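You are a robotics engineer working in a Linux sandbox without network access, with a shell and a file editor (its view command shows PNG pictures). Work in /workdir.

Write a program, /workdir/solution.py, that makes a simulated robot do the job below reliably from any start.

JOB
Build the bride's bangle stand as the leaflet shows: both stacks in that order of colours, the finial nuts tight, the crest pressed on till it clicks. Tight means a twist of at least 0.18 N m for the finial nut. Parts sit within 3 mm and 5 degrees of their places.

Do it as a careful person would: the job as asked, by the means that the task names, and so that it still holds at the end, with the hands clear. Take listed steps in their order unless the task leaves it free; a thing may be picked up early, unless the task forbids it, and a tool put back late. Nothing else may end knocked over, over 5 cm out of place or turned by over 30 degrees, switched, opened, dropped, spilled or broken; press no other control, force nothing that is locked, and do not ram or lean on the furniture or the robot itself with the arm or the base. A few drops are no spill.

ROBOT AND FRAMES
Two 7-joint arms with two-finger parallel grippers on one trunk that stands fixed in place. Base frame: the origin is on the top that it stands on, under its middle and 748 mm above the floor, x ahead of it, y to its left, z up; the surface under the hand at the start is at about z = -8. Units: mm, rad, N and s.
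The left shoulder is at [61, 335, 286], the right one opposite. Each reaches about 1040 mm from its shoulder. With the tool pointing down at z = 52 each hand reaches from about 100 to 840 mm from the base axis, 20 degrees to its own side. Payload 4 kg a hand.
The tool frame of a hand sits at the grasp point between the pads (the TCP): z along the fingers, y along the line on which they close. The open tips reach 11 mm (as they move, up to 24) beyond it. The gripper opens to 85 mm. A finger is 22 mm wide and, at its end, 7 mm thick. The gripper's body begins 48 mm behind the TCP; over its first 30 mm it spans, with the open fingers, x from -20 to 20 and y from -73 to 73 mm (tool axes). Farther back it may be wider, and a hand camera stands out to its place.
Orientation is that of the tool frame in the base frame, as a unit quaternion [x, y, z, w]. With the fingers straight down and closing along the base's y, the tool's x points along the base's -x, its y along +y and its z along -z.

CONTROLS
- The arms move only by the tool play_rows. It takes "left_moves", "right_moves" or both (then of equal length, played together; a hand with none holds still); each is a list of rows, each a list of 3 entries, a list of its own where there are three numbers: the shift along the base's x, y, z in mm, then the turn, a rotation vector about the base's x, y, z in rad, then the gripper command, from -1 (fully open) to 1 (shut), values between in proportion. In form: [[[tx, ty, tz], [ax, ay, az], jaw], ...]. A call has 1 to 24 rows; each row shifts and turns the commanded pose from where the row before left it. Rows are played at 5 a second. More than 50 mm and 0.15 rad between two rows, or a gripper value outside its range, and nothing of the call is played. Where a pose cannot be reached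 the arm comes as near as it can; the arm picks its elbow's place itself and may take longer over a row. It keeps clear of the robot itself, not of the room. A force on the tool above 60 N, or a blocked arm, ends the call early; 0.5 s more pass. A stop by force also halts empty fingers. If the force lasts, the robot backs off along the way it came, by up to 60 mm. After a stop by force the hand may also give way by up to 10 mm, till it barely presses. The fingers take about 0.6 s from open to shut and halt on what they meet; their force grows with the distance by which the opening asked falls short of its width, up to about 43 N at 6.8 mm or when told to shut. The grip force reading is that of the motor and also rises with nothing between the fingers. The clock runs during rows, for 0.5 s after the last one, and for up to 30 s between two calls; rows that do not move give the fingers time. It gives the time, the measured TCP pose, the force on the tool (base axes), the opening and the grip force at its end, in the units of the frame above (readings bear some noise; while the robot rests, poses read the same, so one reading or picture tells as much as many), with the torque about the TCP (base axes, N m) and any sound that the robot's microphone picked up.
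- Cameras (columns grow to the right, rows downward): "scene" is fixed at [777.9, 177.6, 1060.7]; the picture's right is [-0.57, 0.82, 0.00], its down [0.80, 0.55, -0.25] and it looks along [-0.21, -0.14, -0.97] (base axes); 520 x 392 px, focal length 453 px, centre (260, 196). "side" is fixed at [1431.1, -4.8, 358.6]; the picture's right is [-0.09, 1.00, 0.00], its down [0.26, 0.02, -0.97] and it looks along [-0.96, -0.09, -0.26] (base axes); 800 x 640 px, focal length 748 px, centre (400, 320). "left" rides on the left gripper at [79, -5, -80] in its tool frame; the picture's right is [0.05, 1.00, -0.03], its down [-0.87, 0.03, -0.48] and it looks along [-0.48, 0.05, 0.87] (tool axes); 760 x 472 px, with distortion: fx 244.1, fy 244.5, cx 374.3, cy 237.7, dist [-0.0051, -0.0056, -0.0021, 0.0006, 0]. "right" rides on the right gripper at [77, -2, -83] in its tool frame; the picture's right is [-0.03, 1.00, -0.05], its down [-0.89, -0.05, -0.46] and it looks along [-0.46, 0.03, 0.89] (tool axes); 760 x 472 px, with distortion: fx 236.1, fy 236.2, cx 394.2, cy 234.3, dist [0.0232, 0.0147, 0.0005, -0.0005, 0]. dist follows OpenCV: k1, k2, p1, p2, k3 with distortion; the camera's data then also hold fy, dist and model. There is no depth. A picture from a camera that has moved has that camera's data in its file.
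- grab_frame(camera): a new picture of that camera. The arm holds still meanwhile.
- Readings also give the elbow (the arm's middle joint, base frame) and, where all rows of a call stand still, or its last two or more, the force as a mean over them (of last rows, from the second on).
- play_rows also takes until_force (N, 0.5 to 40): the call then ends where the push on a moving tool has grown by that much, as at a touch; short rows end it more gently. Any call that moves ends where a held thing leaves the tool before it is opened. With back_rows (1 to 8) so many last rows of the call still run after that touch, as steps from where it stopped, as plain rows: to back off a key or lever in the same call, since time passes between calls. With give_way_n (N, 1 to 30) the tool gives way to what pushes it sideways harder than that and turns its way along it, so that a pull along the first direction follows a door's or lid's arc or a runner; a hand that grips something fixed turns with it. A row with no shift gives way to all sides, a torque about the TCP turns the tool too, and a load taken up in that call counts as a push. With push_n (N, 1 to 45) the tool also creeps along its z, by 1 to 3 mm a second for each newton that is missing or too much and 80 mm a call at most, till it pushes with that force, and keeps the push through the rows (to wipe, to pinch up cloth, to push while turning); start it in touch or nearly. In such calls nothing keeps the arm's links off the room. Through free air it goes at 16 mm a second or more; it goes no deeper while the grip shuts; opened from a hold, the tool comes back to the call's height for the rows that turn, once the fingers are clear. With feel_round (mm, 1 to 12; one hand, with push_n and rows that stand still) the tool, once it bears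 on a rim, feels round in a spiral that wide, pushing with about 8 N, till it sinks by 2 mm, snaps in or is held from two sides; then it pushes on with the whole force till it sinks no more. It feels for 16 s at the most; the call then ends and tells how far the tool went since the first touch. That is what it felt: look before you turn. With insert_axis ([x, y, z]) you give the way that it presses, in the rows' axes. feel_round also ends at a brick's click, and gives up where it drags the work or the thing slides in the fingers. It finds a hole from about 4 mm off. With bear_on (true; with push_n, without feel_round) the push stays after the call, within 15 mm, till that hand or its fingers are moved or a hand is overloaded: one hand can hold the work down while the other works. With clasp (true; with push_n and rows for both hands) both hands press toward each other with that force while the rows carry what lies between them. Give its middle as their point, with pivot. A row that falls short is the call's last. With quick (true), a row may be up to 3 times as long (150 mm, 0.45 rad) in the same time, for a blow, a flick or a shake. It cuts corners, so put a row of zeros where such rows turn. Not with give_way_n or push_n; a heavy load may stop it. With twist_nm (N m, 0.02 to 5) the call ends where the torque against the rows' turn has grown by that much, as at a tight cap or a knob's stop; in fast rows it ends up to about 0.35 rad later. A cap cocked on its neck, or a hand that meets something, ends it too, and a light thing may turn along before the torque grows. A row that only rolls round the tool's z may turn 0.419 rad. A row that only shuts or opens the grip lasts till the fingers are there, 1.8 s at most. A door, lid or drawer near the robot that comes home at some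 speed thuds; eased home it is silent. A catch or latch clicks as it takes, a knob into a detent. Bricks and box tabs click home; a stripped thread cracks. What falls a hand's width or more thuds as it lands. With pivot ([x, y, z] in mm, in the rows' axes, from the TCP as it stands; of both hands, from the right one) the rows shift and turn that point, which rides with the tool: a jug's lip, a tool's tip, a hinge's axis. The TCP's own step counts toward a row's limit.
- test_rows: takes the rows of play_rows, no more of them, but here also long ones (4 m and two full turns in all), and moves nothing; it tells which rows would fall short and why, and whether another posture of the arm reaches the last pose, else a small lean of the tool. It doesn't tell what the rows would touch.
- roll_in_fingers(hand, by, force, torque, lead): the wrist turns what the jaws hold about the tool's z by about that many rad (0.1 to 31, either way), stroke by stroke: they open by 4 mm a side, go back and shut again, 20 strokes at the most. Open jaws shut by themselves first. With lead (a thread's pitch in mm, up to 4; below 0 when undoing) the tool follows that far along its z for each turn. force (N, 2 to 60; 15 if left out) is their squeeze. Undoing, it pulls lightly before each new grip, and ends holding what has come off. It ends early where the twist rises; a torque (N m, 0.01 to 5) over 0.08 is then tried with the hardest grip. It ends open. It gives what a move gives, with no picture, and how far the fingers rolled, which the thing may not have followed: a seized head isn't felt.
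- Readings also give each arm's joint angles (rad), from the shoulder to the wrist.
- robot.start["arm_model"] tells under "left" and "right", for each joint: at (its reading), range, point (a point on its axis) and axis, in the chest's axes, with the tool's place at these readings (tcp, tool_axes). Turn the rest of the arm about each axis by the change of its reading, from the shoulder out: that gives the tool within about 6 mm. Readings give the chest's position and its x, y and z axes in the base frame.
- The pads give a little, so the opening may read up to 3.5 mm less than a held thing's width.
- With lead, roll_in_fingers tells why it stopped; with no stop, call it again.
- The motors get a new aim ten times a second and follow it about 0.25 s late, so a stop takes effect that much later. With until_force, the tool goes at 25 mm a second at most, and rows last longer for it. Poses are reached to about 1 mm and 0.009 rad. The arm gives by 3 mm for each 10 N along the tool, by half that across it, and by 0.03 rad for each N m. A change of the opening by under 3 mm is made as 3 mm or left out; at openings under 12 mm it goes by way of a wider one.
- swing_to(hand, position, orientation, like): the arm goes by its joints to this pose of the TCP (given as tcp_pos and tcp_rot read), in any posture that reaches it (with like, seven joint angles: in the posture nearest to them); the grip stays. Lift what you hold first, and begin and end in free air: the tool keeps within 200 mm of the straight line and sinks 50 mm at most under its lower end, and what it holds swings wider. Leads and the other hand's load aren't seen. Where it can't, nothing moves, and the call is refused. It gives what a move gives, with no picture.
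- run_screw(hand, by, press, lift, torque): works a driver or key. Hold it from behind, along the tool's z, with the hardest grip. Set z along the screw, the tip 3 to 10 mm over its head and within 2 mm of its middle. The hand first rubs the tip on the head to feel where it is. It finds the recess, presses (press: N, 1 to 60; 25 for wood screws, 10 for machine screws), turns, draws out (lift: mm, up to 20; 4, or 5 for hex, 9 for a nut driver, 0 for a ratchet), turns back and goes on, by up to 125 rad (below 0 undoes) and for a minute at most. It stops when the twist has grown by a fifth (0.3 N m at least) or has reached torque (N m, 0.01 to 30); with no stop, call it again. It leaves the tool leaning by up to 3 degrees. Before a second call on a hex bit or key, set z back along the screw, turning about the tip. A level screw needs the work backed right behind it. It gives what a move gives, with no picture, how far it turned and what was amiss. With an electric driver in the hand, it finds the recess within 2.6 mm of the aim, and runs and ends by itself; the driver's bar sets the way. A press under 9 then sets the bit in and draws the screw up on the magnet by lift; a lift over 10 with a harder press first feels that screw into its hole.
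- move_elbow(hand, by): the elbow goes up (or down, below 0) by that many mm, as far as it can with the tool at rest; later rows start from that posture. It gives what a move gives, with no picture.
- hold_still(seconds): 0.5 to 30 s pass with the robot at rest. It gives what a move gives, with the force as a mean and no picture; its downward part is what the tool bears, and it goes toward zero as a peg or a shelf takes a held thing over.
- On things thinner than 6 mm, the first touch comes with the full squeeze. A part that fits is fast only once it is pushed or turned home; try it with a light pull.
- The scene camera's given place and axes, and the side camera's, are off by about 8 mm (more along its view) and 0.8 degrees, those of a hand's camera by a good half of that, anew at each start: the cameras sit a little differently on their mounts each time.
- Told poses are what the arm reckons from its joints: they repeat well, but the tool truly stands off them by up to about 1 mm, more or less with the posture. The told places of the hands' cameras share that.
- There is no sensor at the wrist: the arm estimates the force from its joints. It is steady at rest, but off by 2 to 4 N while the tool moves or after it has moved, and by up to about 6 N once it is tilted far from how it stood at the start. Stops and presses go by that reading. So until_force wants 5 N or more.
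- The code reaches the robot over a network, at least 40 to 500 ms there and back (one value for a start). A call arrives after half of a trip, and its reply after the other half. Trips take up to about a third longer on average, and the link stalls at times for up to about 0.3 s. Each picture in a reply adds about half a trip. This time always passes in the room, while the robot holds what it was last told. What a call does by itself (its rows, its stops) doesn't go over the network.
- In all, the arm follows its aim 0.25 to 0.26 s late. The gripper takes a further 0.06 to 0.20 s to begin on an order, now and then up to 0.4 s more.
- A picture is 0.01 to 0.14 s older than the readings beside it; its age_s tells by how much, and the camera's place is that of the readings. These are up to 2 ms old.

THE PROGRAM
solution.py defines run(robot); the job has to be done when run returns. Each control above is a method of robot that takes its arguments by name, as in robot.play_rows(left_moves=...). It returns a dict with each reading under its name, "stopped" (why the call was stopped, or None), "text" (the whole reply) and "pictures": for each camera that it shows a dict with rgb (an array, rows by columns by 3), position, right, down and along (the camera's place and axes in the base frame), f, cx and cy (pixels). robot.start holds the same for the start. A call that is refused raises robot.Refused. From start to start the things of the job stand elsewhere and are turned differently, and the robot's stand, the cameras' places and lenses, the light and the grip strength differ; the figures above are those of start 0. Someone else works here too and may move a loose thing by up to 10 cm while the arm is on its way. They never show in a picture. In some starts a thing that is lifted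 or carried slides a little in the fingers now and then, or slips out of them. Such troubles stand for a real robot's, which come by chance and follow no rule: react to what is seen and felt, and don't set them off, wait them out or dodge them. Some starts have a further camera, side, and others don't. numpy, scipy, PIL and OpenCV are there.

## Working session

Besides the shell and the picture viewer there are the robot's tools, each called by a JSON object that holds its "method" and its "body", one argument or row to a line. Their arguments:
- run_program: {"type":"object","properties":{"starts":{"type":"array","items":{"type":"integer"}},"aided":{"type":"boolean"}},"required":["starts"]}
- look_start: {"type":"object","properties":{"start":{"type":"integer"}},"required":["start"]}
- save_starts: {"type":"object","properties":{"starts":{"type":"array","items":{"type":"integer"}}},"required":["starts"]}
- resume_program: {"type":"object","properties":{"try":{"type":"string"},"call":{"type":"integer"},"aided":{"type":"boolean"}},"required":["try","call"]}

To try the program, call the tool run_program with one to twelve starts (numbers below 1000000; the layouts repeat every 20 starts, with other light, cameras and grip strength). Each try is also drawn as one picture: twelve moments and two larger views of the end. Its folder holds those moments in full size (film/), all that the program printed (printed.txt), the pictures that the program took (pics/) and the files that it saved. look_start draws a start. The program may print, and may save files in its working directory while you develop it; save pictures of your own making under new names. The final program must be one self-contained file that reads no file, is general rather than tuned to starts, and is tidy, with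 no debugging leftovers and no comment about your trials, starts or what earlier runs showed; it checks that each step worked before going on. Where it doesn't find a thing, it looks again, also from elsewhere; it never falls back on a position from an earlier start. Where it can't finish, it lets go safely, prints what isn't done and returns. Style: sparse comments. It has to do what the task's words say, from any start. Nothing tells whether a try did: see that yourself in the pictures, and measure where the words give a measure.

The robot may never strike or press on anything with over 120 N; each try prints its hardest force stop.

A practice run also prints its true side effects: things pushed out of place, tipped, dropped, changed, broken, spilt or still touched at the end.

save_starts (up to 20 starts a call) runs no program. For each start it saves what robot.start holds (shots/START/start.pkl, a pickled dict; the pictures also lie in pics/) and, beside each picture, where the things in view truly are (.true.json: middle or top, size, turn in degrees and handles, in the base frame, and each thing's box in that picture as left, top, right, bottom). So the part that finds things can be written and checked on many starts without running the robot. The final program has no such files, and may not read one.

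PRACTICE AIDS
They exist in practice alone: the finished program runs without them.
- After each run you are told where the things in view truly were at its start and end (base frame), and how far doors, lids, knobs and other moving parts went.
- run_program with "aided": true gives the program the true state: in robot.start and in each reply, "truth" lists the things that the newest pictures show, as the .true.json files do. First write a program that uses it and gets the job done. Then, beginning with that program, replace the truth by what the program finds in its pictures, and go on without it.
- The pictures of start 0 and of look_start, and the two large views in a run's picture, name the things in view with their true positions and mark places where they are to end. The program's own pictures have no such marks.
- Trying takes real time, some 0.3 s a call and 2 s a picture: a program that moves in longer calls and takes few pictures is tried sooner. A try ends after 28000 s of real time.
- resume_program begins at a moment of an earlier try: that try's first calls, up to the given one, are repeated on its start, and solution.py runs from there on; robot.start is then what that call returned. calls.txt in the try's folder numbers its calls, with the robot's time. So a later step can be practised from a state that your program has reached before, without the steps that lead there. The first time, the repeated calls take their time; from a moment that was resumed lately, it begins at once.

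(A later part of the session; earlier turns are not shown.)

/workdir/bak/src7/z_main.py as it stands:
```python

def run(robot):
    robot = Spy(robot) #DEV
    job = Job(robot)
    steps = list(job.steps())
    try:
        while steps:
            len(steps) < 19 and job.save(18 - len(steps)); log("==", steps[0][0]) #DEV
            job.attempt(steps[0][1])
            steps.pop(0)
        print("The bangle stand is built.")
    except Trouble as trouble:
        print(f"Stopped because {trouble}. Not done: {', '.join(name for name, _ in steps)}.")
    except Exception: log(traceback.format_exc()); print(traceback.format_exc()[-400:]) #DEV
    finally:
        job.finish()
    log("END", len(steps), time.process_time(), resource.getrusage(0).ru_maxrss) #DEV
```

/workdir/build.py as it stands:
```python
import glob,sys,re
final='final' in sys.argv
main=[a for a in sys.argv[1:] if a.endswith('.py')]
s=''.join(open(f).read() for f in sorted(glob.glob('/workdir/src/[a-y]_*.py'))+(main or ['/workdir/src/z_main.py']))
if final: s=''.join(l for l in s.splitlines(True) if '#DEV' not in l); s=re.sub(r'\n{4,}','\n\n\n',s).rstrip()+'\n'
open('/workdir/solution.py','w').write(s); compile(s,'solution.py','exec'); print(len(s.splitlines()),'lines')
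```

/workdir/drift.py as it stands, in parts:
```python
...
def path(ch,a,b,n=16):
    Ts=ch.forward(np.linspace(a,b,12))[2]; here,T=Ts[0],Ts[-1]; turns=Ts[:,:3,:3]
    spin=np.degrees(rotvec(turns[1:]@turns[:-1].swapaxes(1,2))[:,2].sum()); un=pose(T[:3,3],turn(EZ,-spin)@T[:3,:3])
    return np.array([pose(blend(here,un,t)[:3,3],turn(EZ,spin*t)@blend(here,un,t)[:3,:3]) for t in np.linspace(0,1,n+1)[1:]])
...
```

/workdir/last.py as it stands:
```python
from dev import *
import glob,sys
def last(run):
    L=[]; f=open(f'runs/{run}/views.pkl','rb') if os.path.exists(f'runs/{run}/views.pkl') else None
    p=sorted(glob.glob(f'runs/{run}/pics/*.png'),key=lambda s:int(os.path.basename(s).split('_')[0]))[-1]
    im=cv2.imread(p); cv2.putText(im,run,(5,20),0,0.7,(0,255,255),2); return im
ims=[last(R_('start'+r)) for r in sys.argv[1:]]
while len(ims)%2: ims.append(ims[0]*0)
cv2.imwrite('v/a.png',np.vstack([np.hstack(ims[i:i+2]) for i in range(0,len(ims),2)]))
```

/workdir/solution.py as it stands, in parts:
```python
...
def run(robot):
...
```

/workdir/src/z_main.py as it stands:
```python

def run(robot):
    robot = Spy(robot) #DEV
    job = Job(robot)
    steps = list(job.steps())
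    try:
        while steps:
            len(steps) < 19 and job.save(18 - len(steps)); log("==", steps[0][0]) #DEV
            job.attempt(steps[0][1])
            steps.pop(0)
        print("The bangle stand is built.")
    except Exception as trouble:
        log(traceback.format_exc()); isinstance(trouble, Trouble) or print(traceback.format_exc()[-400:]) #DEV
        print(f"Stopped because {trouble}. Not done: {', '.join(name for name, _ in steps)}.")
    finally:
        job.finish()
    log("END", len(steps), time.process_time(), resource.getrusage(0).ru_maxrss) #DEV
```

{"method": "run_program", "body": {
  "starts": [70,71,72,73,74,75,76,77,78,79]
}}

```text
start 70: the program ran to its end; ended at 1458 s after 833 calls; force stops 0; side effects: none; picture: runs/020_start70/film.png
truly, at the start (base frame, mm): bangle stand base middle [478.0, 26.0, 62.0], turned 61.0 degrees; velvet roll middle [458.0, -336.0, 51.0], turned -114.0 degrees; bridal kada middle [541.0, -225.0, 13.0], turned -8.0 degrees; bridal bangle middle [656.0, -285.0, 11.0], turned 140.0 degrees; bridal bangle middle [630.0, -127.0, 11.0], turned -66.0 degrees; bridal bangle middle [527.0, 403.0, 11.0], turned 22.0 degrees; bridal bangle middle [548.0, -326.0, 11.0], turned 125.0 degrees; bridal kada middle [635.0, -207.0, 13.0], turned 157.0 degrees; velvet roll middle [435.0, 254.0, 51.0], turned -15.0 degrees; bridal kada middle [542.0, -142.0, 13.0], turned -45.0 degrees; bridal bangle middle [543.0, 233.0, 12.0], turned 162.0 degrees; bridal bangle middle [645.0, 420.0, 11.0], turned -111.0 degrees; bridal bangle middle [616.0, 332.0, 11.0], turned -93.0 degrees; bridal bangle middle [650.0, 199.0, 12.0], turned 100.0 degrees; bridal kada middle [509.0, 324.0,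 13.0], turned -55.0 degrees; cross bar middle [415.0, 365.0, 18.0], turned 89.0 degrees
truly, at the end (base frame, mm): bangle stand base middle [478.0, 27.0, 62.0], turned 60.0 degrees; velvet roll middle [503.0, 71.0, 62.0], turned -55.0 degrees; bridal kada middle [502.0, 70.0, 24.0], turned 38.0 degrees; bridal bangle middle [504.0, 71.0, 39.0], turned -175.0 degrees; bridal bangle middle [453.0, -19.0, 52.0], turned -47.0 degrees; bridal bangle middle [503.0, 71.0, 65.0], turned -23.0 degrees; bridal bangle middle [453.0, -17.0, 39.0], turned 158.0 degrees; bridal kada middle [502.0, 70.0, 94.0], turned -173.0 degrees; velvet roll middle [453.0, -17.0, 62.0], turned -43.0 degrees; bridal kada middle [453.0, -19.0, 24.0], turned -26.0 degrees; bridal bangle middle [454.0, -19.0, 79.0], turned 132.0 degrees; bridal bangle middle [504.0, 71.0, 52.0], turned -154.0 degrees; bridal bangle middle [453.0, -16.0, 65.0], turned -137.0 degrees; bridal bangle middle [503.0, 70.0, 79.0], turned 85.0 degrees; bridal kada middle [453.0, -17.0, 94.0], turned -100.0 degrees; cross bar middle [478.0, 27.0, 113.0], turned 60.0 degrees
A finial nut is tight at 0.37 N m.
A finial nut is tight at 0.45 N m.
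The bangle stand is built.

start 71: the program ran to its end; ended at 1996 s after 965 calls; force stops 0; side effects: none; picture: runs/020_start71/film.png
truly, at the start (base frame, mm): bangle stand base middle [456.0, 72.0, 63.0], turned -148.0 degrees; velvet roll middle [492.0, -385.0, 51.0], turned -85.0 degrees; bridal kada middle [562.0, -238.0, 10.0], turned 60.0 degrees; bridal bangle middle [677.0, -309.0, 9.0], turned -83.0 degrees; bridal bangle middle [641.0, -122.0, 8.0], turned -172.0 degrees; bridal bangle middle [518.0, -157.0, 8.0], turned 130.0 degrees; bridal bangle middle [592.0, 433.0, 10.0], turned 75.0 degrees; bridal kada middle [648.0, -228.0, 10.0], turned 57.0 degrees; velvet roll middle [358.0, 177.0, 51.0], turned 48.0 degrees; bridal kada middle [584.0, -309.0, 10.0], turned -170.0 degrees; bridal bangle middle [484.0, 229.0, 10.0], turned 109.0 degrees; bridal bangle middle [446.0, 426.0, 9.0], turned -80.0 degrees; bridal bangle middle [556.0, 346.0, 9.0], turned -76.0 degrees; bridal bangle middle [590.0, 281.0, 10.0], turned -87.0 degrees; bridal kada middle [475.0, 314.0, 11.0], turned -71.0 degrees; cross bar middle [345.0, 330.0, 16.0], turned -90.0 degrees
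truly, at the end (base frame, mm): bangle stand base middle [455.0, 72.0, 63.0], turned -149.0 degrees; velvet roll middle [500.0, 99.0, 62.0], turned -39.0 degrees; bridal kada middle [409.0, 45.0, 22.0], turned 108.0 degrees; bridal bangle middle [500.0, 101.0, 80.0], turned -38.0 degrees; bridal bangle middle [501.0, 98.0, 52.0], turned -141.0 degrees; bridal bangle middle [411.0, 43.0, 66.0], turned 162.0 degrees; bridal bangle middle [410.0, 45.0, 80.0], turned 35.0 degrees; bridal kada middle [501.0, 100.0, 22.0], turned 104.0 degrees; velvet roll middle [410.0, 44.0, 62.0], turned 34.0 degrees; bridal kada middle [501.0, 99.0, 97.0], turned -116.0 degrees; bridal bangle middle [409.0, 45.0, 38.0], turned 46.0 degrees; bridal bangle middle [410.0, 44.0, 52.0], turned -137.0 degrees; bridal bangle middle [499.0, 100.0, 66.0], turned -103.0 degrees; bridal bangle middle [501.0, 100.0, 38.0], turned -113.0 degrees; bridal kada middle [410.0, 43.0, 97.0], turned -109.0 degrees; cross bar middle [456.0, 72.0, 116.0], turned -149.0 degrees
Trying again, because the red bangle is not where it was.
Trying again, because the gold bangle slipped out of the fingers.
Trying again, because the gold bangle slipped out of the fingers.
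Trying again, because the finial nut slipped out of the fingers.
A finial nut is tight at 0.38 N m.
A finial nut is tight at 0.38 N m.
The bangle stand is built.

start 72: the program ran to its end; ended at 1342 s after 793 calls; force stops 0; side effects: none; picture: runs/020_start72/film.png
truly, at the start (base frame, mm): bangle stand base middle [462.0, 79.0, 62.0], turned 140.0 degrees; velvet roll middle [78.0, -116.0, 50.0], turned 147.0 degrees; bridal kada middle [124.0, -204.0, 11.0], turned -153.0 degrees; bridal bangle middle [290.0, -249.0, 10.0], turned 140.0 degrees; bridal bangle middle [688.0, 193.0, 9.0], turned 14.0 degrees; bridal bangle middle [198.0, -287.0, 9.0], turned 29.0 degrees; bridal bangle middle [204.0, -150.0, 10.0], turned -10.0 degrees; bridal kada middle [247.0, -71.0, 11.0], turned -8.0 degrees; velvet roll middle [568.0, 168.0, 50.0], turned 23.0 degrees; bridal kada middle [851.0, 123.0, 11.0], turned -127.0 degrees; bridal bangle middle [782.0, 74.0, 10.0], turned -135.0 degrees; bridal bangle middle [789.0, 182.0, 9.0], turned -48.0 degrees; bridal bangle middle [628.0, 97.0, 9.0], turned 11.0 degrees; bridal bangle middle [697.0, 37.0, 10.0], turned -137.0 degrees; bridal kada middle [336.0, -195.0, 11.0], turned 145.0 degrees; cross bar middle [692.0, 261.0, 15.0], turned -150.0 degrees
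truly, at the end (base frame, mm): bangle stand base middle [463.0, 76.0, 62.0], turned 140.0 degrees; velvet roll middle [423.0, 109.0, 62.0], turned -147.0 degrees; bridal kada middle [424.0, 109.0, 95.0], turned -148.0 degrees; bridal bangle middle [423.0, 108.0, 79.0], turned 175.0 degrees; bridal bangle middle [500.0, 43.0, 52.0], turned 5.0 degrees; bridal bangle middle [423.0, 108.0, 65.0], turned 154.0 degrees; bridal bangle middle [503.0, 42.0, 79.0], turned 26.0 degrees; bridal kada middle [424.0, 108.0, 23.0], turned 42.0 degrees; velvet roll middle [502.0, 43.0, 62.0], turned 13.0 degrees; bridal kada middle [501.0, 43.0, 23.0], turned 121.0 degrees; bridal bangle middle [424.0, 109.0, 38.0], turned 134.0 degrees; bridal bangle middle [424.0, 108.0, 52.0], turned -145.0 degrees; bridal bangle middle [503.0, 42.0, 65.0], turned 16.0 degrees; bridal bangle middle [501.0, 43.0, 38.0], turned -174.0 degrees; bridal kada middle [502.0, 42.0, 95.0], turned -178.0 degrees; cross bar middle [462.0, 77.0, 114.0], turned 140.0 degrees
A finial nut is tight at 0.34 N m.
Trying again, because there is no room to grasp the finial nut.
A finial nut is tight at 0.37 N m.
The bangle stand is built.

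start 73: the program ran to its end; ended at 1588 s after 941 calls; force stops 0; side effects: none; picture: runs/020_start73/film.png
truly, at the start (base frame, mm): bangle stand base middle [473.0, 52.0, 62.0], turned 9.0 degrees; velvet roll middle [459.0, -299.0, 50.0], turned 51.0 degrees; bridal kada middle [587.0, 475.0, 12.0], turned -40.0 degrees; bridal bangle middle [646.0, -306.0, 10.0], turned -32.0 degrees; bridal bangle middle [563.0, -124.0, 10.0], turned 74.0 degrees; bridal bangle middle [457.0, 371.0, 11.0], turned 115.0 degrees; bridal bangle middle [550.0, -327.0, 10.0], turned 126.0 degrees; bridal kada middle [639.0, -236.0, 12.0], turned 85.0 degrees; velvet roll middle [298.0, 227.0, 42.0], turned 161.0 degrees; bridal kada middle [602.0, 265.0, 12.0], turned -125.0 degrees; bridal bangle middle [505.0, 261.0, 11.0], turned 46.0 degrees; bridal bangle middle [606.0, 338.0, 11.0], turned -151.0 degrees; bridal bangle middle [637.0, -135.0, 10.0], turned -97.0 degrees; bridal bangle middle [564.0, -233.0, 10.0], turned -160.0 degrees; bridal kada middle [505.0, 422.0, 12.0], turned 122.0 degrees; cross bar middle [386.0, 376.0, 17.0], turned 95.0 degrees
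truly, at the end (base frame, mm): bangle stand base middle [474.0, 52.0, 62.0], turned 9.0 degrees; velvet roll middle [525.0, 59.0, 62.0], turned 86.0 degrees; bridal kada middle [524.0, 60.0, 94.0], turned -107.0 degrees; bridal bangle middle [524.0, 60.0, 79.0], turned 7.0 degrees; bridal bangle middle [424.0, 43.0, 52.0], turned 99.0 degrees; bridal bangle middle [425.0, 45.0, 65.0], turned 77.0 degrees; bridal bangle middle [424.0, 44.0, 79.0], turned 164.0 degrees; bridal kada middle [424.0, 45.0, 23.0], turned 115.0 degrees; velvet roll middle [425.0, 44.0, 62.0], turned 116.0 degrees; bridal kada middle [525.0, 59.0, 23.0], turned -145.0 degrees; bridal bangle middle [426.0, 43.0, 39.0], turned -2.0 degrees; bridal bangle middle [525.0, 59.0, 52.0], turned 160.0 degrees; bridal bangle middle [526.0, 60.0, 65.0], turned -73.0 degrees; bridal bangle middle [524.0, 60.0, 39.0], turned -144.0 degrees; bridal kada middle [424.0, 43.0, 94.0], turned 71.0 degrees; cross bar middle [475.0, 51.0, 113.0], turned 9.0 degrees
Trying again, because the cross bar slipped out of the fingers.
Trying again, because the finial nut slipped out of the fingers.
A finial nut is tight at 0.30 N m.
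A finial nut is tight at 0.33 N m.
Trying again, because the fingers did not close on the crest.
The bangle stand is built.

start 74: the program ran to its end; ended at 1834 s after 937 calls; force stops 0; side effects: none; picture: runs/020_start74/film.png
truly, at the start (base frame, mm): bangle stand base middle [440.0, -51.0, 57.0], turned -116.0 degrees; velvet roll middle [702.0, -269.0, 45.0], turned -102.0 degrees; bridal kada middle [676.0, -131.0, 7.0], turned -112.0 degrees; bridal bangle middle [808.0, -87.0, 5.0], turned 180.0 degrees; bridal bangle middle [394.0, 215.0, 6.0], turned -116.0 degrees; bridal bangle middle [679.0, 7.0, 5.0], turned -90.0 degrees; bridal bangle middle [804.0, -197.0, 5.0], turned 43.0 degrees; bridal kada middle [316.0, 258.0, 8.0], turned -158.0 degrees; velvet roll middle [248.0, 62.0, 46.0], turned 159.0 degrees; bridal kada middle [236.0, 368.0, 6.0], turned 26.0 degrees; bridal bangle middle [353.0, 91.0, 3.0], turned 119.0 degrees; bridal bangle middle [225.0, 209.0, 6.0], turned 15.0 degrees; bridal bangle middle [741.0, -54.0, 5.0], turned 144.0 degrees; bridal bangle middle [579.0, -86.0, 5.0], turned 85.0 degrees; bridal kada middle [156.0, 199.0, 8.0], turned -90.0 degrees; cross bar middle [152.0, 132.0, 13.0], turned -36.0 degrees
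truly, at the end (base frame, mm): bangle stand base middle [441.0, -51.0, 57.0], turned -117.0 degrees; velvet roll middle [464.0, -6.0, 56.0], turned -69.0 degrees; bridal kada middle [417.0, -97.0, 18.0], turned -53.0 degrees; bridal bangle middle [418.0, -97.0, 73.0], turned -69.0 degrees; bridal bangle middle [418.0, -96.0, 47.0], turned -107.0 degrees; bridal bangle middle [464.0, -5.0, 60.0], turned -116.0 degrees; bridal bangle middle [463.0, -6.0, 73.0], turned 137.0 degrees; bridal kada middle [463.0, -5.0, 18.0], turned 122.0 degrees; velvet roll middle [418.0, -95.0, 56.0], turned -163.0 degrees; bridal kada middle [463.0, -6.0, 89.0], turned 60.0 degrees; bridal bangle middle [463.0, -7.0, 33.0], turned 119.0 degrees; bridal bangle middle [463.0, -4.0, 47.0], turned -24.0 degrees; bridal bangle middle [417.0, -96.0, 60.0], turned 43.0 degrees; bridal bangle middle [417.0, -95.0, 33.0], turned 85.0 degrees; bridal kada middle [417.0, -97.0, 89.0], turned -161.0 degrees; cross bar middle [440.0, -51.0, 108.0], turned -117.0 degrees
Trying again, because the velvet roll slipped out of the fingers.
A finial nut is tight at 0.39 N m.
A finial nut is tight at 0.36 N m.
Trying again, because the fingers did not close on the crest.
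Trying again, because the crest slipped out of the fingers.
The bangle stand is built.

start 75: the program ran to its end; ended at 1546 s after 838 calls; force stops 0; side effects: none; picture: runs/020_start75/film.png
truly, at the start (base frame, mm): bangle stand base middle [377.0, -9.0, 60.0], turned -166.0 degrees; velvet roll middle [609.0, -311.0, 48.0], turned -149.0 degrees; bridal kada middle [664.0, -190.0, 9.0], turned 73.0 degrees; bridal bangle middle [734.0, -197.0, 8.0], turned -137.0 degrees; bridal bangle middle [610.0, -24.0, 0.0], turned 148.0 degrees; bridal bangle middle [598.0, -154.0, 7.0], turned -126.0 degrees; bridal bangle middle [703.0, -320.0, 8.0], turned -145.0 degrees; bridal kada middle [761.0, -273.0, 9.0], turned -44.0 degrees; velvet roll middle [112.0, 142.0, 40.0], turned 33.0 degrees; bridal kada middle [323.0, 427.0, 7.0], turned 14.0 degrees; bridal bangle middle [321.0, 187.0, 8.0], turned 56.0 degrees; bridal bangle middle [240.0, 306.0, 7.0], turned -173.0 degrees; bridal bangle middle [372.0, 281.0, 7.0], turned 152.0 degrees; bridal bangle middle [442.0, 186.0, 5.0], turned -94.0 degrees; bridal kada middle [283.0, 250.0, 9.0], turned 22.0 degrees; cross bar middle [176.0, 207.0, 13.0], turned -51.0 degrees
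truly, at the end (base frame, mm): bangle stand base middle [375.0, -9.0, 60.0], turned -167.0 degrees; velvet roll middle [424.0, 2.0, 59.0], turned -106.0 degrees; bridal kada middle [324.0, -21.0, 20.0], turned 28.0 degrees; bridal bangle middle [325.0, -22.0, 76.0], turned -38.0 degrees; bridal bangle middle [325.0, -21.0, 49.0], turned -109.0 degrees; bridal bangle middle [324.0, -22.0, 63.0], turned -97.0 degrees; bridal bangle middle [424.0, 1.0, 76.0], turned -72.0 degrees; bridal kada middle [325.0, -21.0, 92.0], turned 75.0 degrees; velvet roll middle [326.0, -21.0, 59.0], turned -29.0 degrees; bridal kada middle [423.0, 2.0, 92.0], turned -108.0 degrees; bridal bangle middle [325.0, -21.0, 36.0], turned 38.0 degrees; bridal bangle middle [425.0, 1.0, 49.0], turned -160.0 degrees; bridal bangle middle [424.0, 2.0, 63.0], turned -164.0 degrees; bridal bangle middle [424.0, 4.0, 36.0], turned -129.0 degrees; bridal kada middle [425.0, 2.0, 20.0], turned 36.0 degrees; cross bar middle [375.0, -10.0, 111.0], turned -167.0 degrees
A finial nut is tight at 0.31 N m.
A finial nut is tight at 0.28 N m.
The bangle stand is built.

start 76: the program ran to its end; ended at 1850 s after 1106 calls; force stops 0; side effects: none; picture: runs/020_start76/film.png
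truly, at the start (base frame, mm): bangle stand base middle [487.0, -58.0, 66.0], turned -149.0 degrees; velvet roll middle [380.0, -424.0, 54.0], turned 123.0 degrees; bridal kada middle [507.0, -306.0, 16.0], turned 170.0 degrees; bridal bangle middle [583.0, -444.0, 14.0], turned -96.0 degrees; bridal bangle middle [590.0, -238.0, 14.0], turned 54.0 degrees; bridal bangle middle [583.0, 325.0, 14.0], turned -53.0 degrees; bridal bangle middle [494.0, -396.0, 14.0], turned -77.0 degrees; bridal kada middle [626.0, -300.0, 16.0], turned 59.0 degrees; velvet roll middle [349.0, 193.0, 47.0], turned -178.0 degrees; bridal kada middle [660.0, 324.0, 16.0], turned 134.0 degrees; bridal bangle middle [575.0, 133.0, 15.0], turned 59.0 degrees; bridal bangle middle [487.0, -222.0, 14.0], turned -108.0 degrees; bridal bangle middle [648.0, 229.0, 14.0], turned -146.0 degrees; bridal bangle middle [671.0, 149.0, 15.0], turned 134.0 degrees; bridal kada middle [537.0, 251.0, 16.0], turned 153.0 degrees; cross bar middle [450.0, 260.0, 20.0], turned 97.0 degrees
truly, at the end (base frame, mm): bangle stand base middle [489.0, -59.0, 66.0], turned -152.0 degrees; velvet roll middle [534.0, -36.0, 65.0], turned 166.0 degrees; bridal kada middle [446.0, -82.0, 27.0], turned -168.0 degrees; bridal bangle middle [533.0, -36.0, 82.0], turned -52.0 degrees; bridal bangle middle [533.0, -35.0, 56.0], turned 84.0 degrees; bridal bangle middle [533.0, -35.0, 69.0], turned -70.0 degrees; bridal bangle middle [444.0, -82.0, 42.0], turned -34.0 degrees; bridal kada middle [533.0, -34.0, 27.0], turned 86.0 degrees; velvet roll middle [444.0, -82.0, 65.0], turned 136.0 degrees; bridal kada middle [533.0, -36.0, 98.0], turned 87.0 degrees; bridal bangle middle [534.0, -37.0, 42.0], turned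 99.0 degrees; bridal bangle middle [443.0, -82.0, 56.0], turned -95.0 degrees; bridal bangle middle [444.0, -83.0, 69.0], turned -149.0 degrees; bridal bangle middle [443.0, -82.0, 82.0], turned 131.0 degrees; bridal kada middle [444.0, -83.0, 98.0], turned 30.0 degrees; cross bar middle [489.0, -59.0, 117.0], turned 28.0 degrees
Trying again, because the finial nut does not sit in its place.
A finial nut is tight at 0.36 N m.
A finial nut is tight at 0.41 N m.
Trying again, because there is no room to grasp the crest.
Trying again, because the crest is not where it was.
The bangle stand is built.

start 77: the program ran to its end; ended at 1618 s after 814 calls; force stops 0; side effects: none; picture: runs/020_start77/film.png
truly, at the start (base frame, mm): bangle stand base middle [434.0, -170.0, 61.0], turned 73.0 degrees; velvet roll middle [263.0, -515.0, 48.0], turned 30.0 degrees; bridal kada middle [454.0, -467.0, 8.0], turned 15.0 degrees; bridal bangle middle [479.0, -364.0, 6.0], turned -120.0 degrees; bridal bangle middle [550.0, -319.0, -2.0], turned -75.0 degrees; bridal bangle middle [647.0, 216.0, 6.0], turned -47.0 degrees; bridal bangle middle [374.0, -538.0, 6.0], turned -125.0 degrees; bridal kada middle [533.0, -474.0, 8.0], turned -77.0 degrees; velvet roll middle [416.0, 45.0, 49.0], turned -143.0 degrees; bridal kada middle [517.0, 89.0, 8.0], turned -100.0 degrees; bridal bangle middle [480.0, 20.0, 7.0], turned -15.0 degrees; bridal bangle middle [482.0, -562.0, 6.0], turned 30.0 degrees; bridal bangle middle [604.0, 84.0, 6.0], turned -73.0 degrees; bridal bangle middle [585.0, 13.0, 7.0], turned -117.0 degrees; bridal kada middle [522.0, 202.0, 8.0], turned 30.0 degrees; cross bar middle [433.0, 224.0, 13.0], turned -119.0 degrees
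truly, at the end (base frame, mm): bangle stand base middle [433.0, -169.0, 61.0], turned 73.0 degrees; velvet roll middle [449.0, -118.0, 60.0], turned 146.0 degrees; bridal kada middle [419.0, -218.0, 20.0], turned 58.0 degrees; bridal bangle middle [419.0, -218.0, 36.0], turned -96.0 degrees; bridal bangle middle [416.0, -221.0, 50.0], turned -64.0 degrees; bridal bangle middle [449.0, -116.0, 64.0], turned -80.0 degrees; bridal bangle middle [449.0, -117.0, 78.0], turned -37.0 degrees; bridal kada middle [450.0, -118.0, 20.0], turned -67.0 degrees; velvet roll middle [418.0, -220.0, 60.0], turned 138.0 degrees; bridal kada middle [418.0, -219.0, 95.0], turned -132.0 degrees; bridal bangle middle [450.0, -118.0, 36.0], turned -18.0 degrees; bridal bangle middle [449.0, -118.0, 50.0], turned 87.0 degrees; bridal bangle middle [417.0, -219.0, 64.0], turned -75.0 degrees; bridal bangle middle [416.0, -220.0, 78.0], turned -149.0 degrees; bridal kada middle [449.0, -118.0, 95.0], turned 4.0 degrees; cross bar middle [433.0, -169.0, 115.0], turned -108.0 degrees
A finial nut is tight at 0.45 N m.
Trying again, because the finial nut slipped out of the fingers.
A finial nut is tight at 0.37 N m.
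Trying again, because swing_to was refused: it found no way there; nothing moved.
The bangle stand is built.

start 78: the program ran to its end; ended at 1471 s after 813 calls; force stops 0; side effects: none; picture: runs/020_start78/film.png
truly, at the start (base frame, mm): bangle stand base middle [477.0, -18.0, 66.0], turned -158.0 degrees; velvet roll middle [498.0, -436.0, 54.0], turned -11.0 degrees; bridal kada middle [579.0, -310.0, 15.0], turned 28.0 degrees; bridal bangle middle [681.0, -332.0, 13.0], turned 17.0 degrees; bridal bangle middle [555.0, 265.0, 13.0], turned -10.0 degrees; bridal bangle middle [553.0, 399.0, 13.0], turned -111.0 degrees; bridal bangle middle [615.0, -376.0, 13.0], turned -115.0 degrees; bridal kada middle [487.0, -243.0, 15.0], turned -89.0 degrees; velvet roll middle [328.0, 98.0, 54.0], turned 92.0 degrees; bridal kada middle [361.0, 302.0, 15.0], turned -158.0 degrees; bridal bangle middle [640.0, -274.0, 13.0], turned -52.0 degrees; bridal bangle middle [404.0, 142.0, 13.0], turned -138.0 degrees; bridal bangle middle [606.0, -190.0, 13.0], turned -168.0 degrees; bridal bangle middle [582.0, 152.0, 14.0], turned 28.0 degrees; bridal kada middle [426.0, 239.0, 15.0], turned -111.0 degrees; cross bar middle [305.0, 271.0, 19.0], turned -70.0 degrees
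truly, at the end (base frame, mm): bangle stand base middle [477.0, -18.0, 66.0], turned -158.0 degrees; velvet roll middle [524.0, 1.0, 65.0], turned 41.0 degrees; bridal kada middle [524.0, 1.0, 26.0], turned 32.0 degrees; bridal bangle middle [430.0, -38.0, 82.0], turned 69.0 degrees; bridal bangle middle [523.0, 2.0, 55.0], turned -35.0 degrees; bridal bangle middle [524.0, 1.0, 69.0], turned -148.0 degrees; bridal bangle middle [523.0, 1.0, 82.0], turned -94.0 degrees; bridal kada middle [429.0, -37.0, 26.0], turned -48.0 degrees; velvet roll middle [429.0, -36.0, 65.0], turned 82.0 degrees; bridal kada middle [523.0, 1.0, 98.0], turned -91.0 degrees; bridal bangle middle [429.0, -36.0, 42.0], turned -32.0 degrees; bridal bangle middle [429.0, -36.0, 55.0], turned -160.0 degrees; bridal bangle middle [428.0, -38.0, 69.0], turned -132.0 degrees; bridal bangle middle [524.0, 1.0, 42.0], turned 4.0 degrees; bridal kada middle [428.0, -37.0, 98.0], turned -149.0 degrees; cross bar middle [477.0, -18.0, 117.0], turned -158.0 degrees
A finial nut is tight at 0.27 N m.
A finial nut is tight at 0.28 N m.
The bangle stand is built.

start 79: the program ran to its end; ended at 1506 s after 853 calls; force stops 0; side effects: none; picture: runs/020_start79/film.png
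truly, at the start (base frame, mm): bangle stand base middle [442.0, 91.0, 68.0], turned -177.0 degrees; velvet roll middle [470.0, -308.0, 55.0], turned 27.0 degrees; bridal kada middle [529.0, -263.0, 14.0], turned -108.0 degrees; bridal bangle middle [659.0, -308.0, 13.0], turned -121.0 degrees; bridal bangle middle [632.0, -63.0, 9.0], turned -47.0 degrees; bridal bangle middle [538.0, -137.0, 12.0], turned 30.0 degrees; bridal bangle middle [590.0, 426.0, 13.0], turned 155.0 degrees; bridal kada middle [652.0, -211.0, 14.0], turned 68.0 degrees; velvet roll middle [366.0, 206.0, 55.0], turned -5.0 degrees; bridal kada middle [602.0, 256.0, 14.0], turned 164.0 degrees; bridal bangle middle [485.0, 226.0, 13.0], turned 147.0 degrees; bridal bangle middle [458.0, 385.0, 12.0], turned 25.0 degrees; bridal bangle middle [577.0, 342.0, 12.0], turned 9.0 degrees; bridal bangle middle [544.0, -361.0, 13.0], turned 179.0 degrees; bridal kada middle [511.0, 308.0, 14.0], turned 59.0 degrees; cross bar middle [346.0, 321.0, 18.0], turned 121.0 degrees
truly, at the end (base frame, mm): bangle stand base middle [442.0, 92.0, 68.0], turned -177.0 degrees; velvet roll middle [496.0, 95.0, 67.0], turned 74.0 degrees; bridal kada middle [391.0, 89.0, 26.0], turned -104.0 degrees; bridal bangle middle [497.0, 95.0, 43.0], turned -70.0 degrees; bridal bangle middle [391.0, 90.0, 57.0], turned -32.0 degrees; bridal bangle middle [496.0, 96.0, 71.0], turned 46.0 degrees; bridal bangle middle [496.0, 94.0, 86.0], turned 112.0 degrees; bridal kada middle [495.0, 96.0, 26.0], turned 116.0 degrees; velvet roll middle [389.0, 89.0, 67.0], turned -32.0 degrees; bridal kada middle [496.0, 94.0, 102.0], turned 137.0 degrees; bridal bangle middle [388.0, 89.0, 43.0], turned 105.0 degrees; bridal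 bangle middle [498.0, 95.0, 57.0], turned -35.0 degrees; bridal bangle middle [389.0, 90.0, 71.0], turned -32.0 degrees; bridal bangle middle [388.0, 90.0, 86.0], turned -118.0 degrees; bridal kada middle [388.0, 89.0, 102.0], turned 2.0 degrees; cross bar middle [442.0, 91.0, 122.0], turned 3.0 degrees
A finial nut is tight at 0.31 N m.
A finial nut is tight at 0.44 N m.
Trying again, because the fingers met something beside the crest.
Trying again, because there is no room to grasp the crest.
The bangle stand is built.
```

```bash
cd /workdir && ls runs/020_start70/film; python3 build.py >/dev/null; python3 last.py 70 71 72 73 && cp v/a.png v/a1.png && python3 last.py 74 75 76 77 78 79 && cp v/a.png v/a2.png; python3 build.py final; cmp solution.py runs/020_start70/solution.py && echo same
```

```text
00_0s.png
01_36s.png
02_92s.png
03_161s.png
04_228s.png
05_320s.png
06_490s.png
07_697s.png
08_880s.png
09_1039s.png
10_1285s.png
11_1458s.png
2814 lines
same
```

View /workdir/v/a1.png

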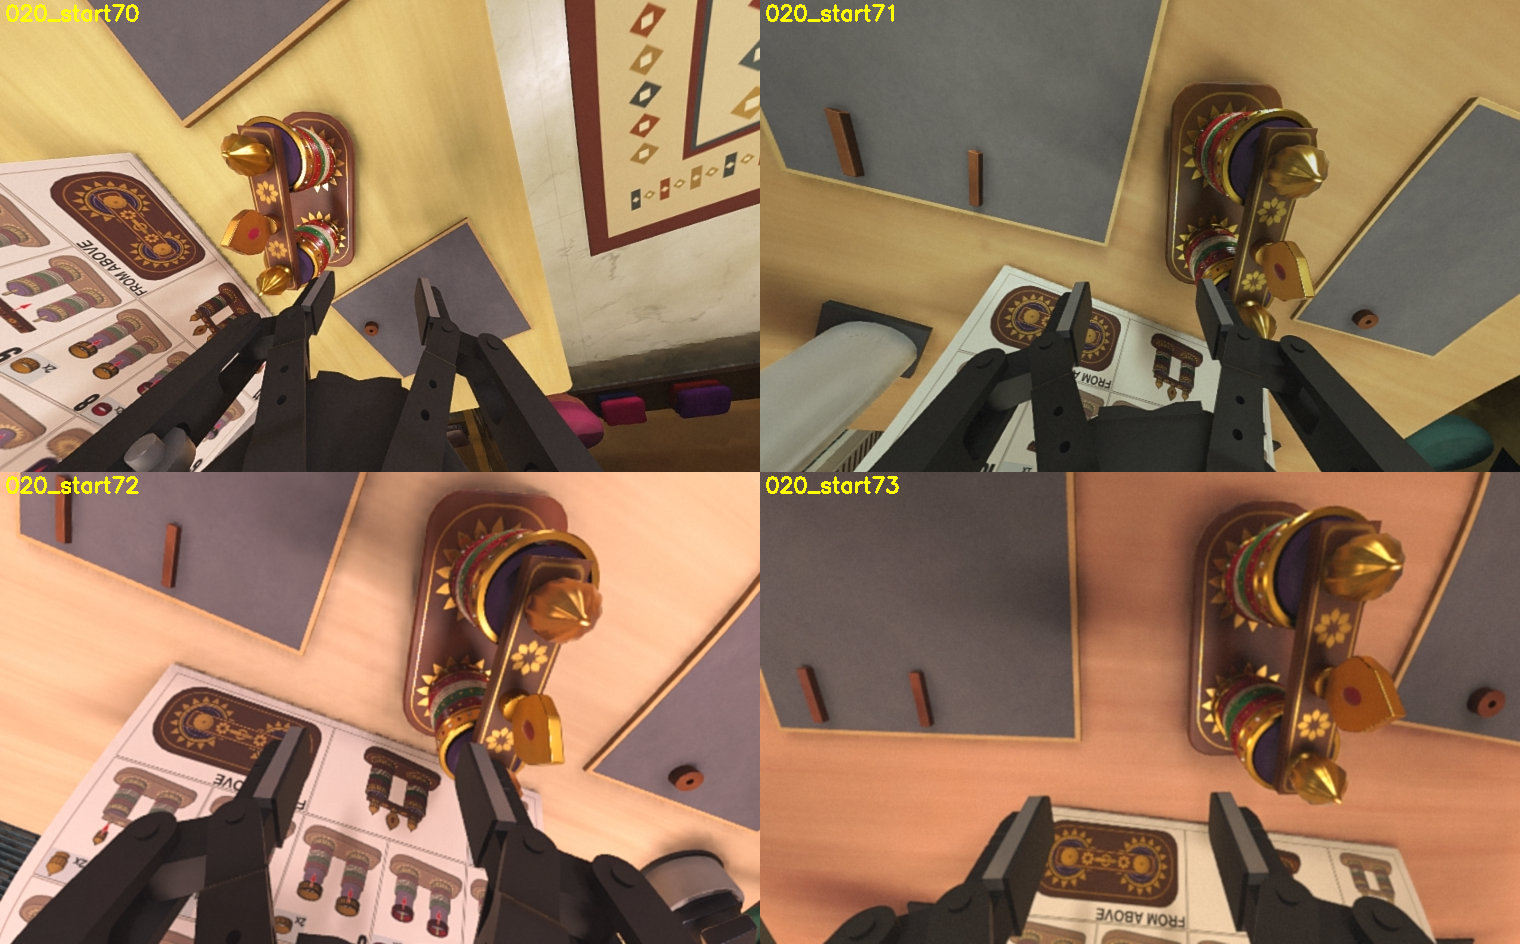

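View /workdir/v/a2.png

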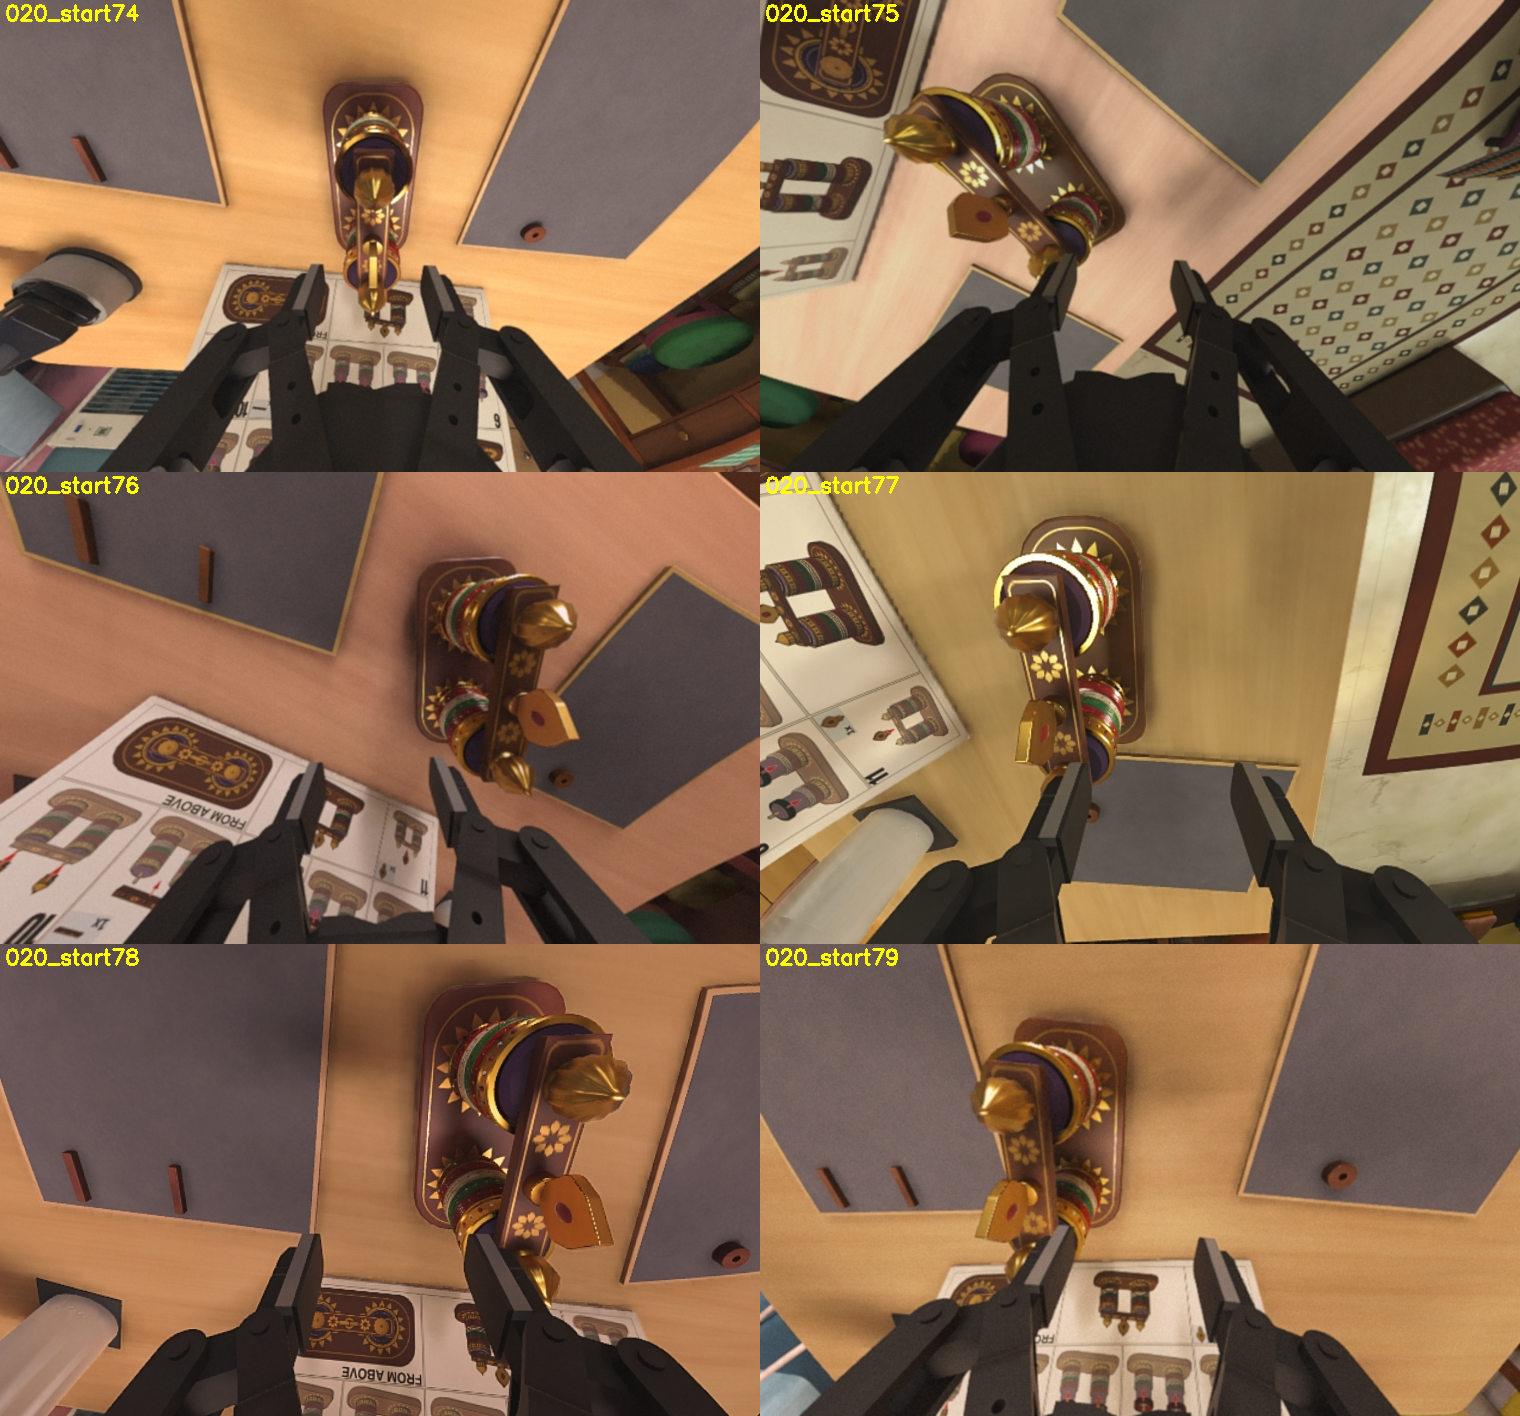

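```bash
cd /workdir && cat > endv.py <<'E'
import sys,glob,os,json,cv2,numpy as np
# crops round the stand from the last few hand pictures that see it from the side
def crops(run,p):
    out=[]
    fs=sorted(glob.glob(f'runs/{run}/pics/*t.png'),key=lambda s:int(os.path.basename(s).split('_')[0]))
    for f in fs[::-1][:14]:
        c=json.load(open(f[:-4]+'.json')); d=np.array(p)-c['position']; z=d@c['along']
        if z<40: continue
        u,v=c['cx']+c['f']*(d@c['right'])/z,c['cy']+c['f']*(d@c['down'])/z
        if not(40<u<720 and 30<v<400): continue
        h=c['f']*115/z; M=np.array([[300/(2*h),0,150-u*150/h],[0,300/(2*h),150-v*150/h]])
        im=cv2.warpAffine(cv2.imread(f),M,(300,300),flags=cv2.INTER_CUBIC); cv2.putText(im,run[-2:]+' '+os.path.basename(f)[:3],(3,15),0,0.5,(0,255,255),1); out.append(im)
    return np.hstack((out+[out[0]*0]*5)[:5])
cv2.imwrite('v/a.png',np.vstack([crops(glob.glob(f'runs/*_start{a.split(":")[0]}')[-1][5:],[float(x) for x in a.split(':')[1].split(',')]) for a in sys.argv[1:]]))
E
python3 endv.py 72:463,76,100 74:441,-51,100 76:489,-59,100 77:433,-169,100
```

```text
(no output)
```

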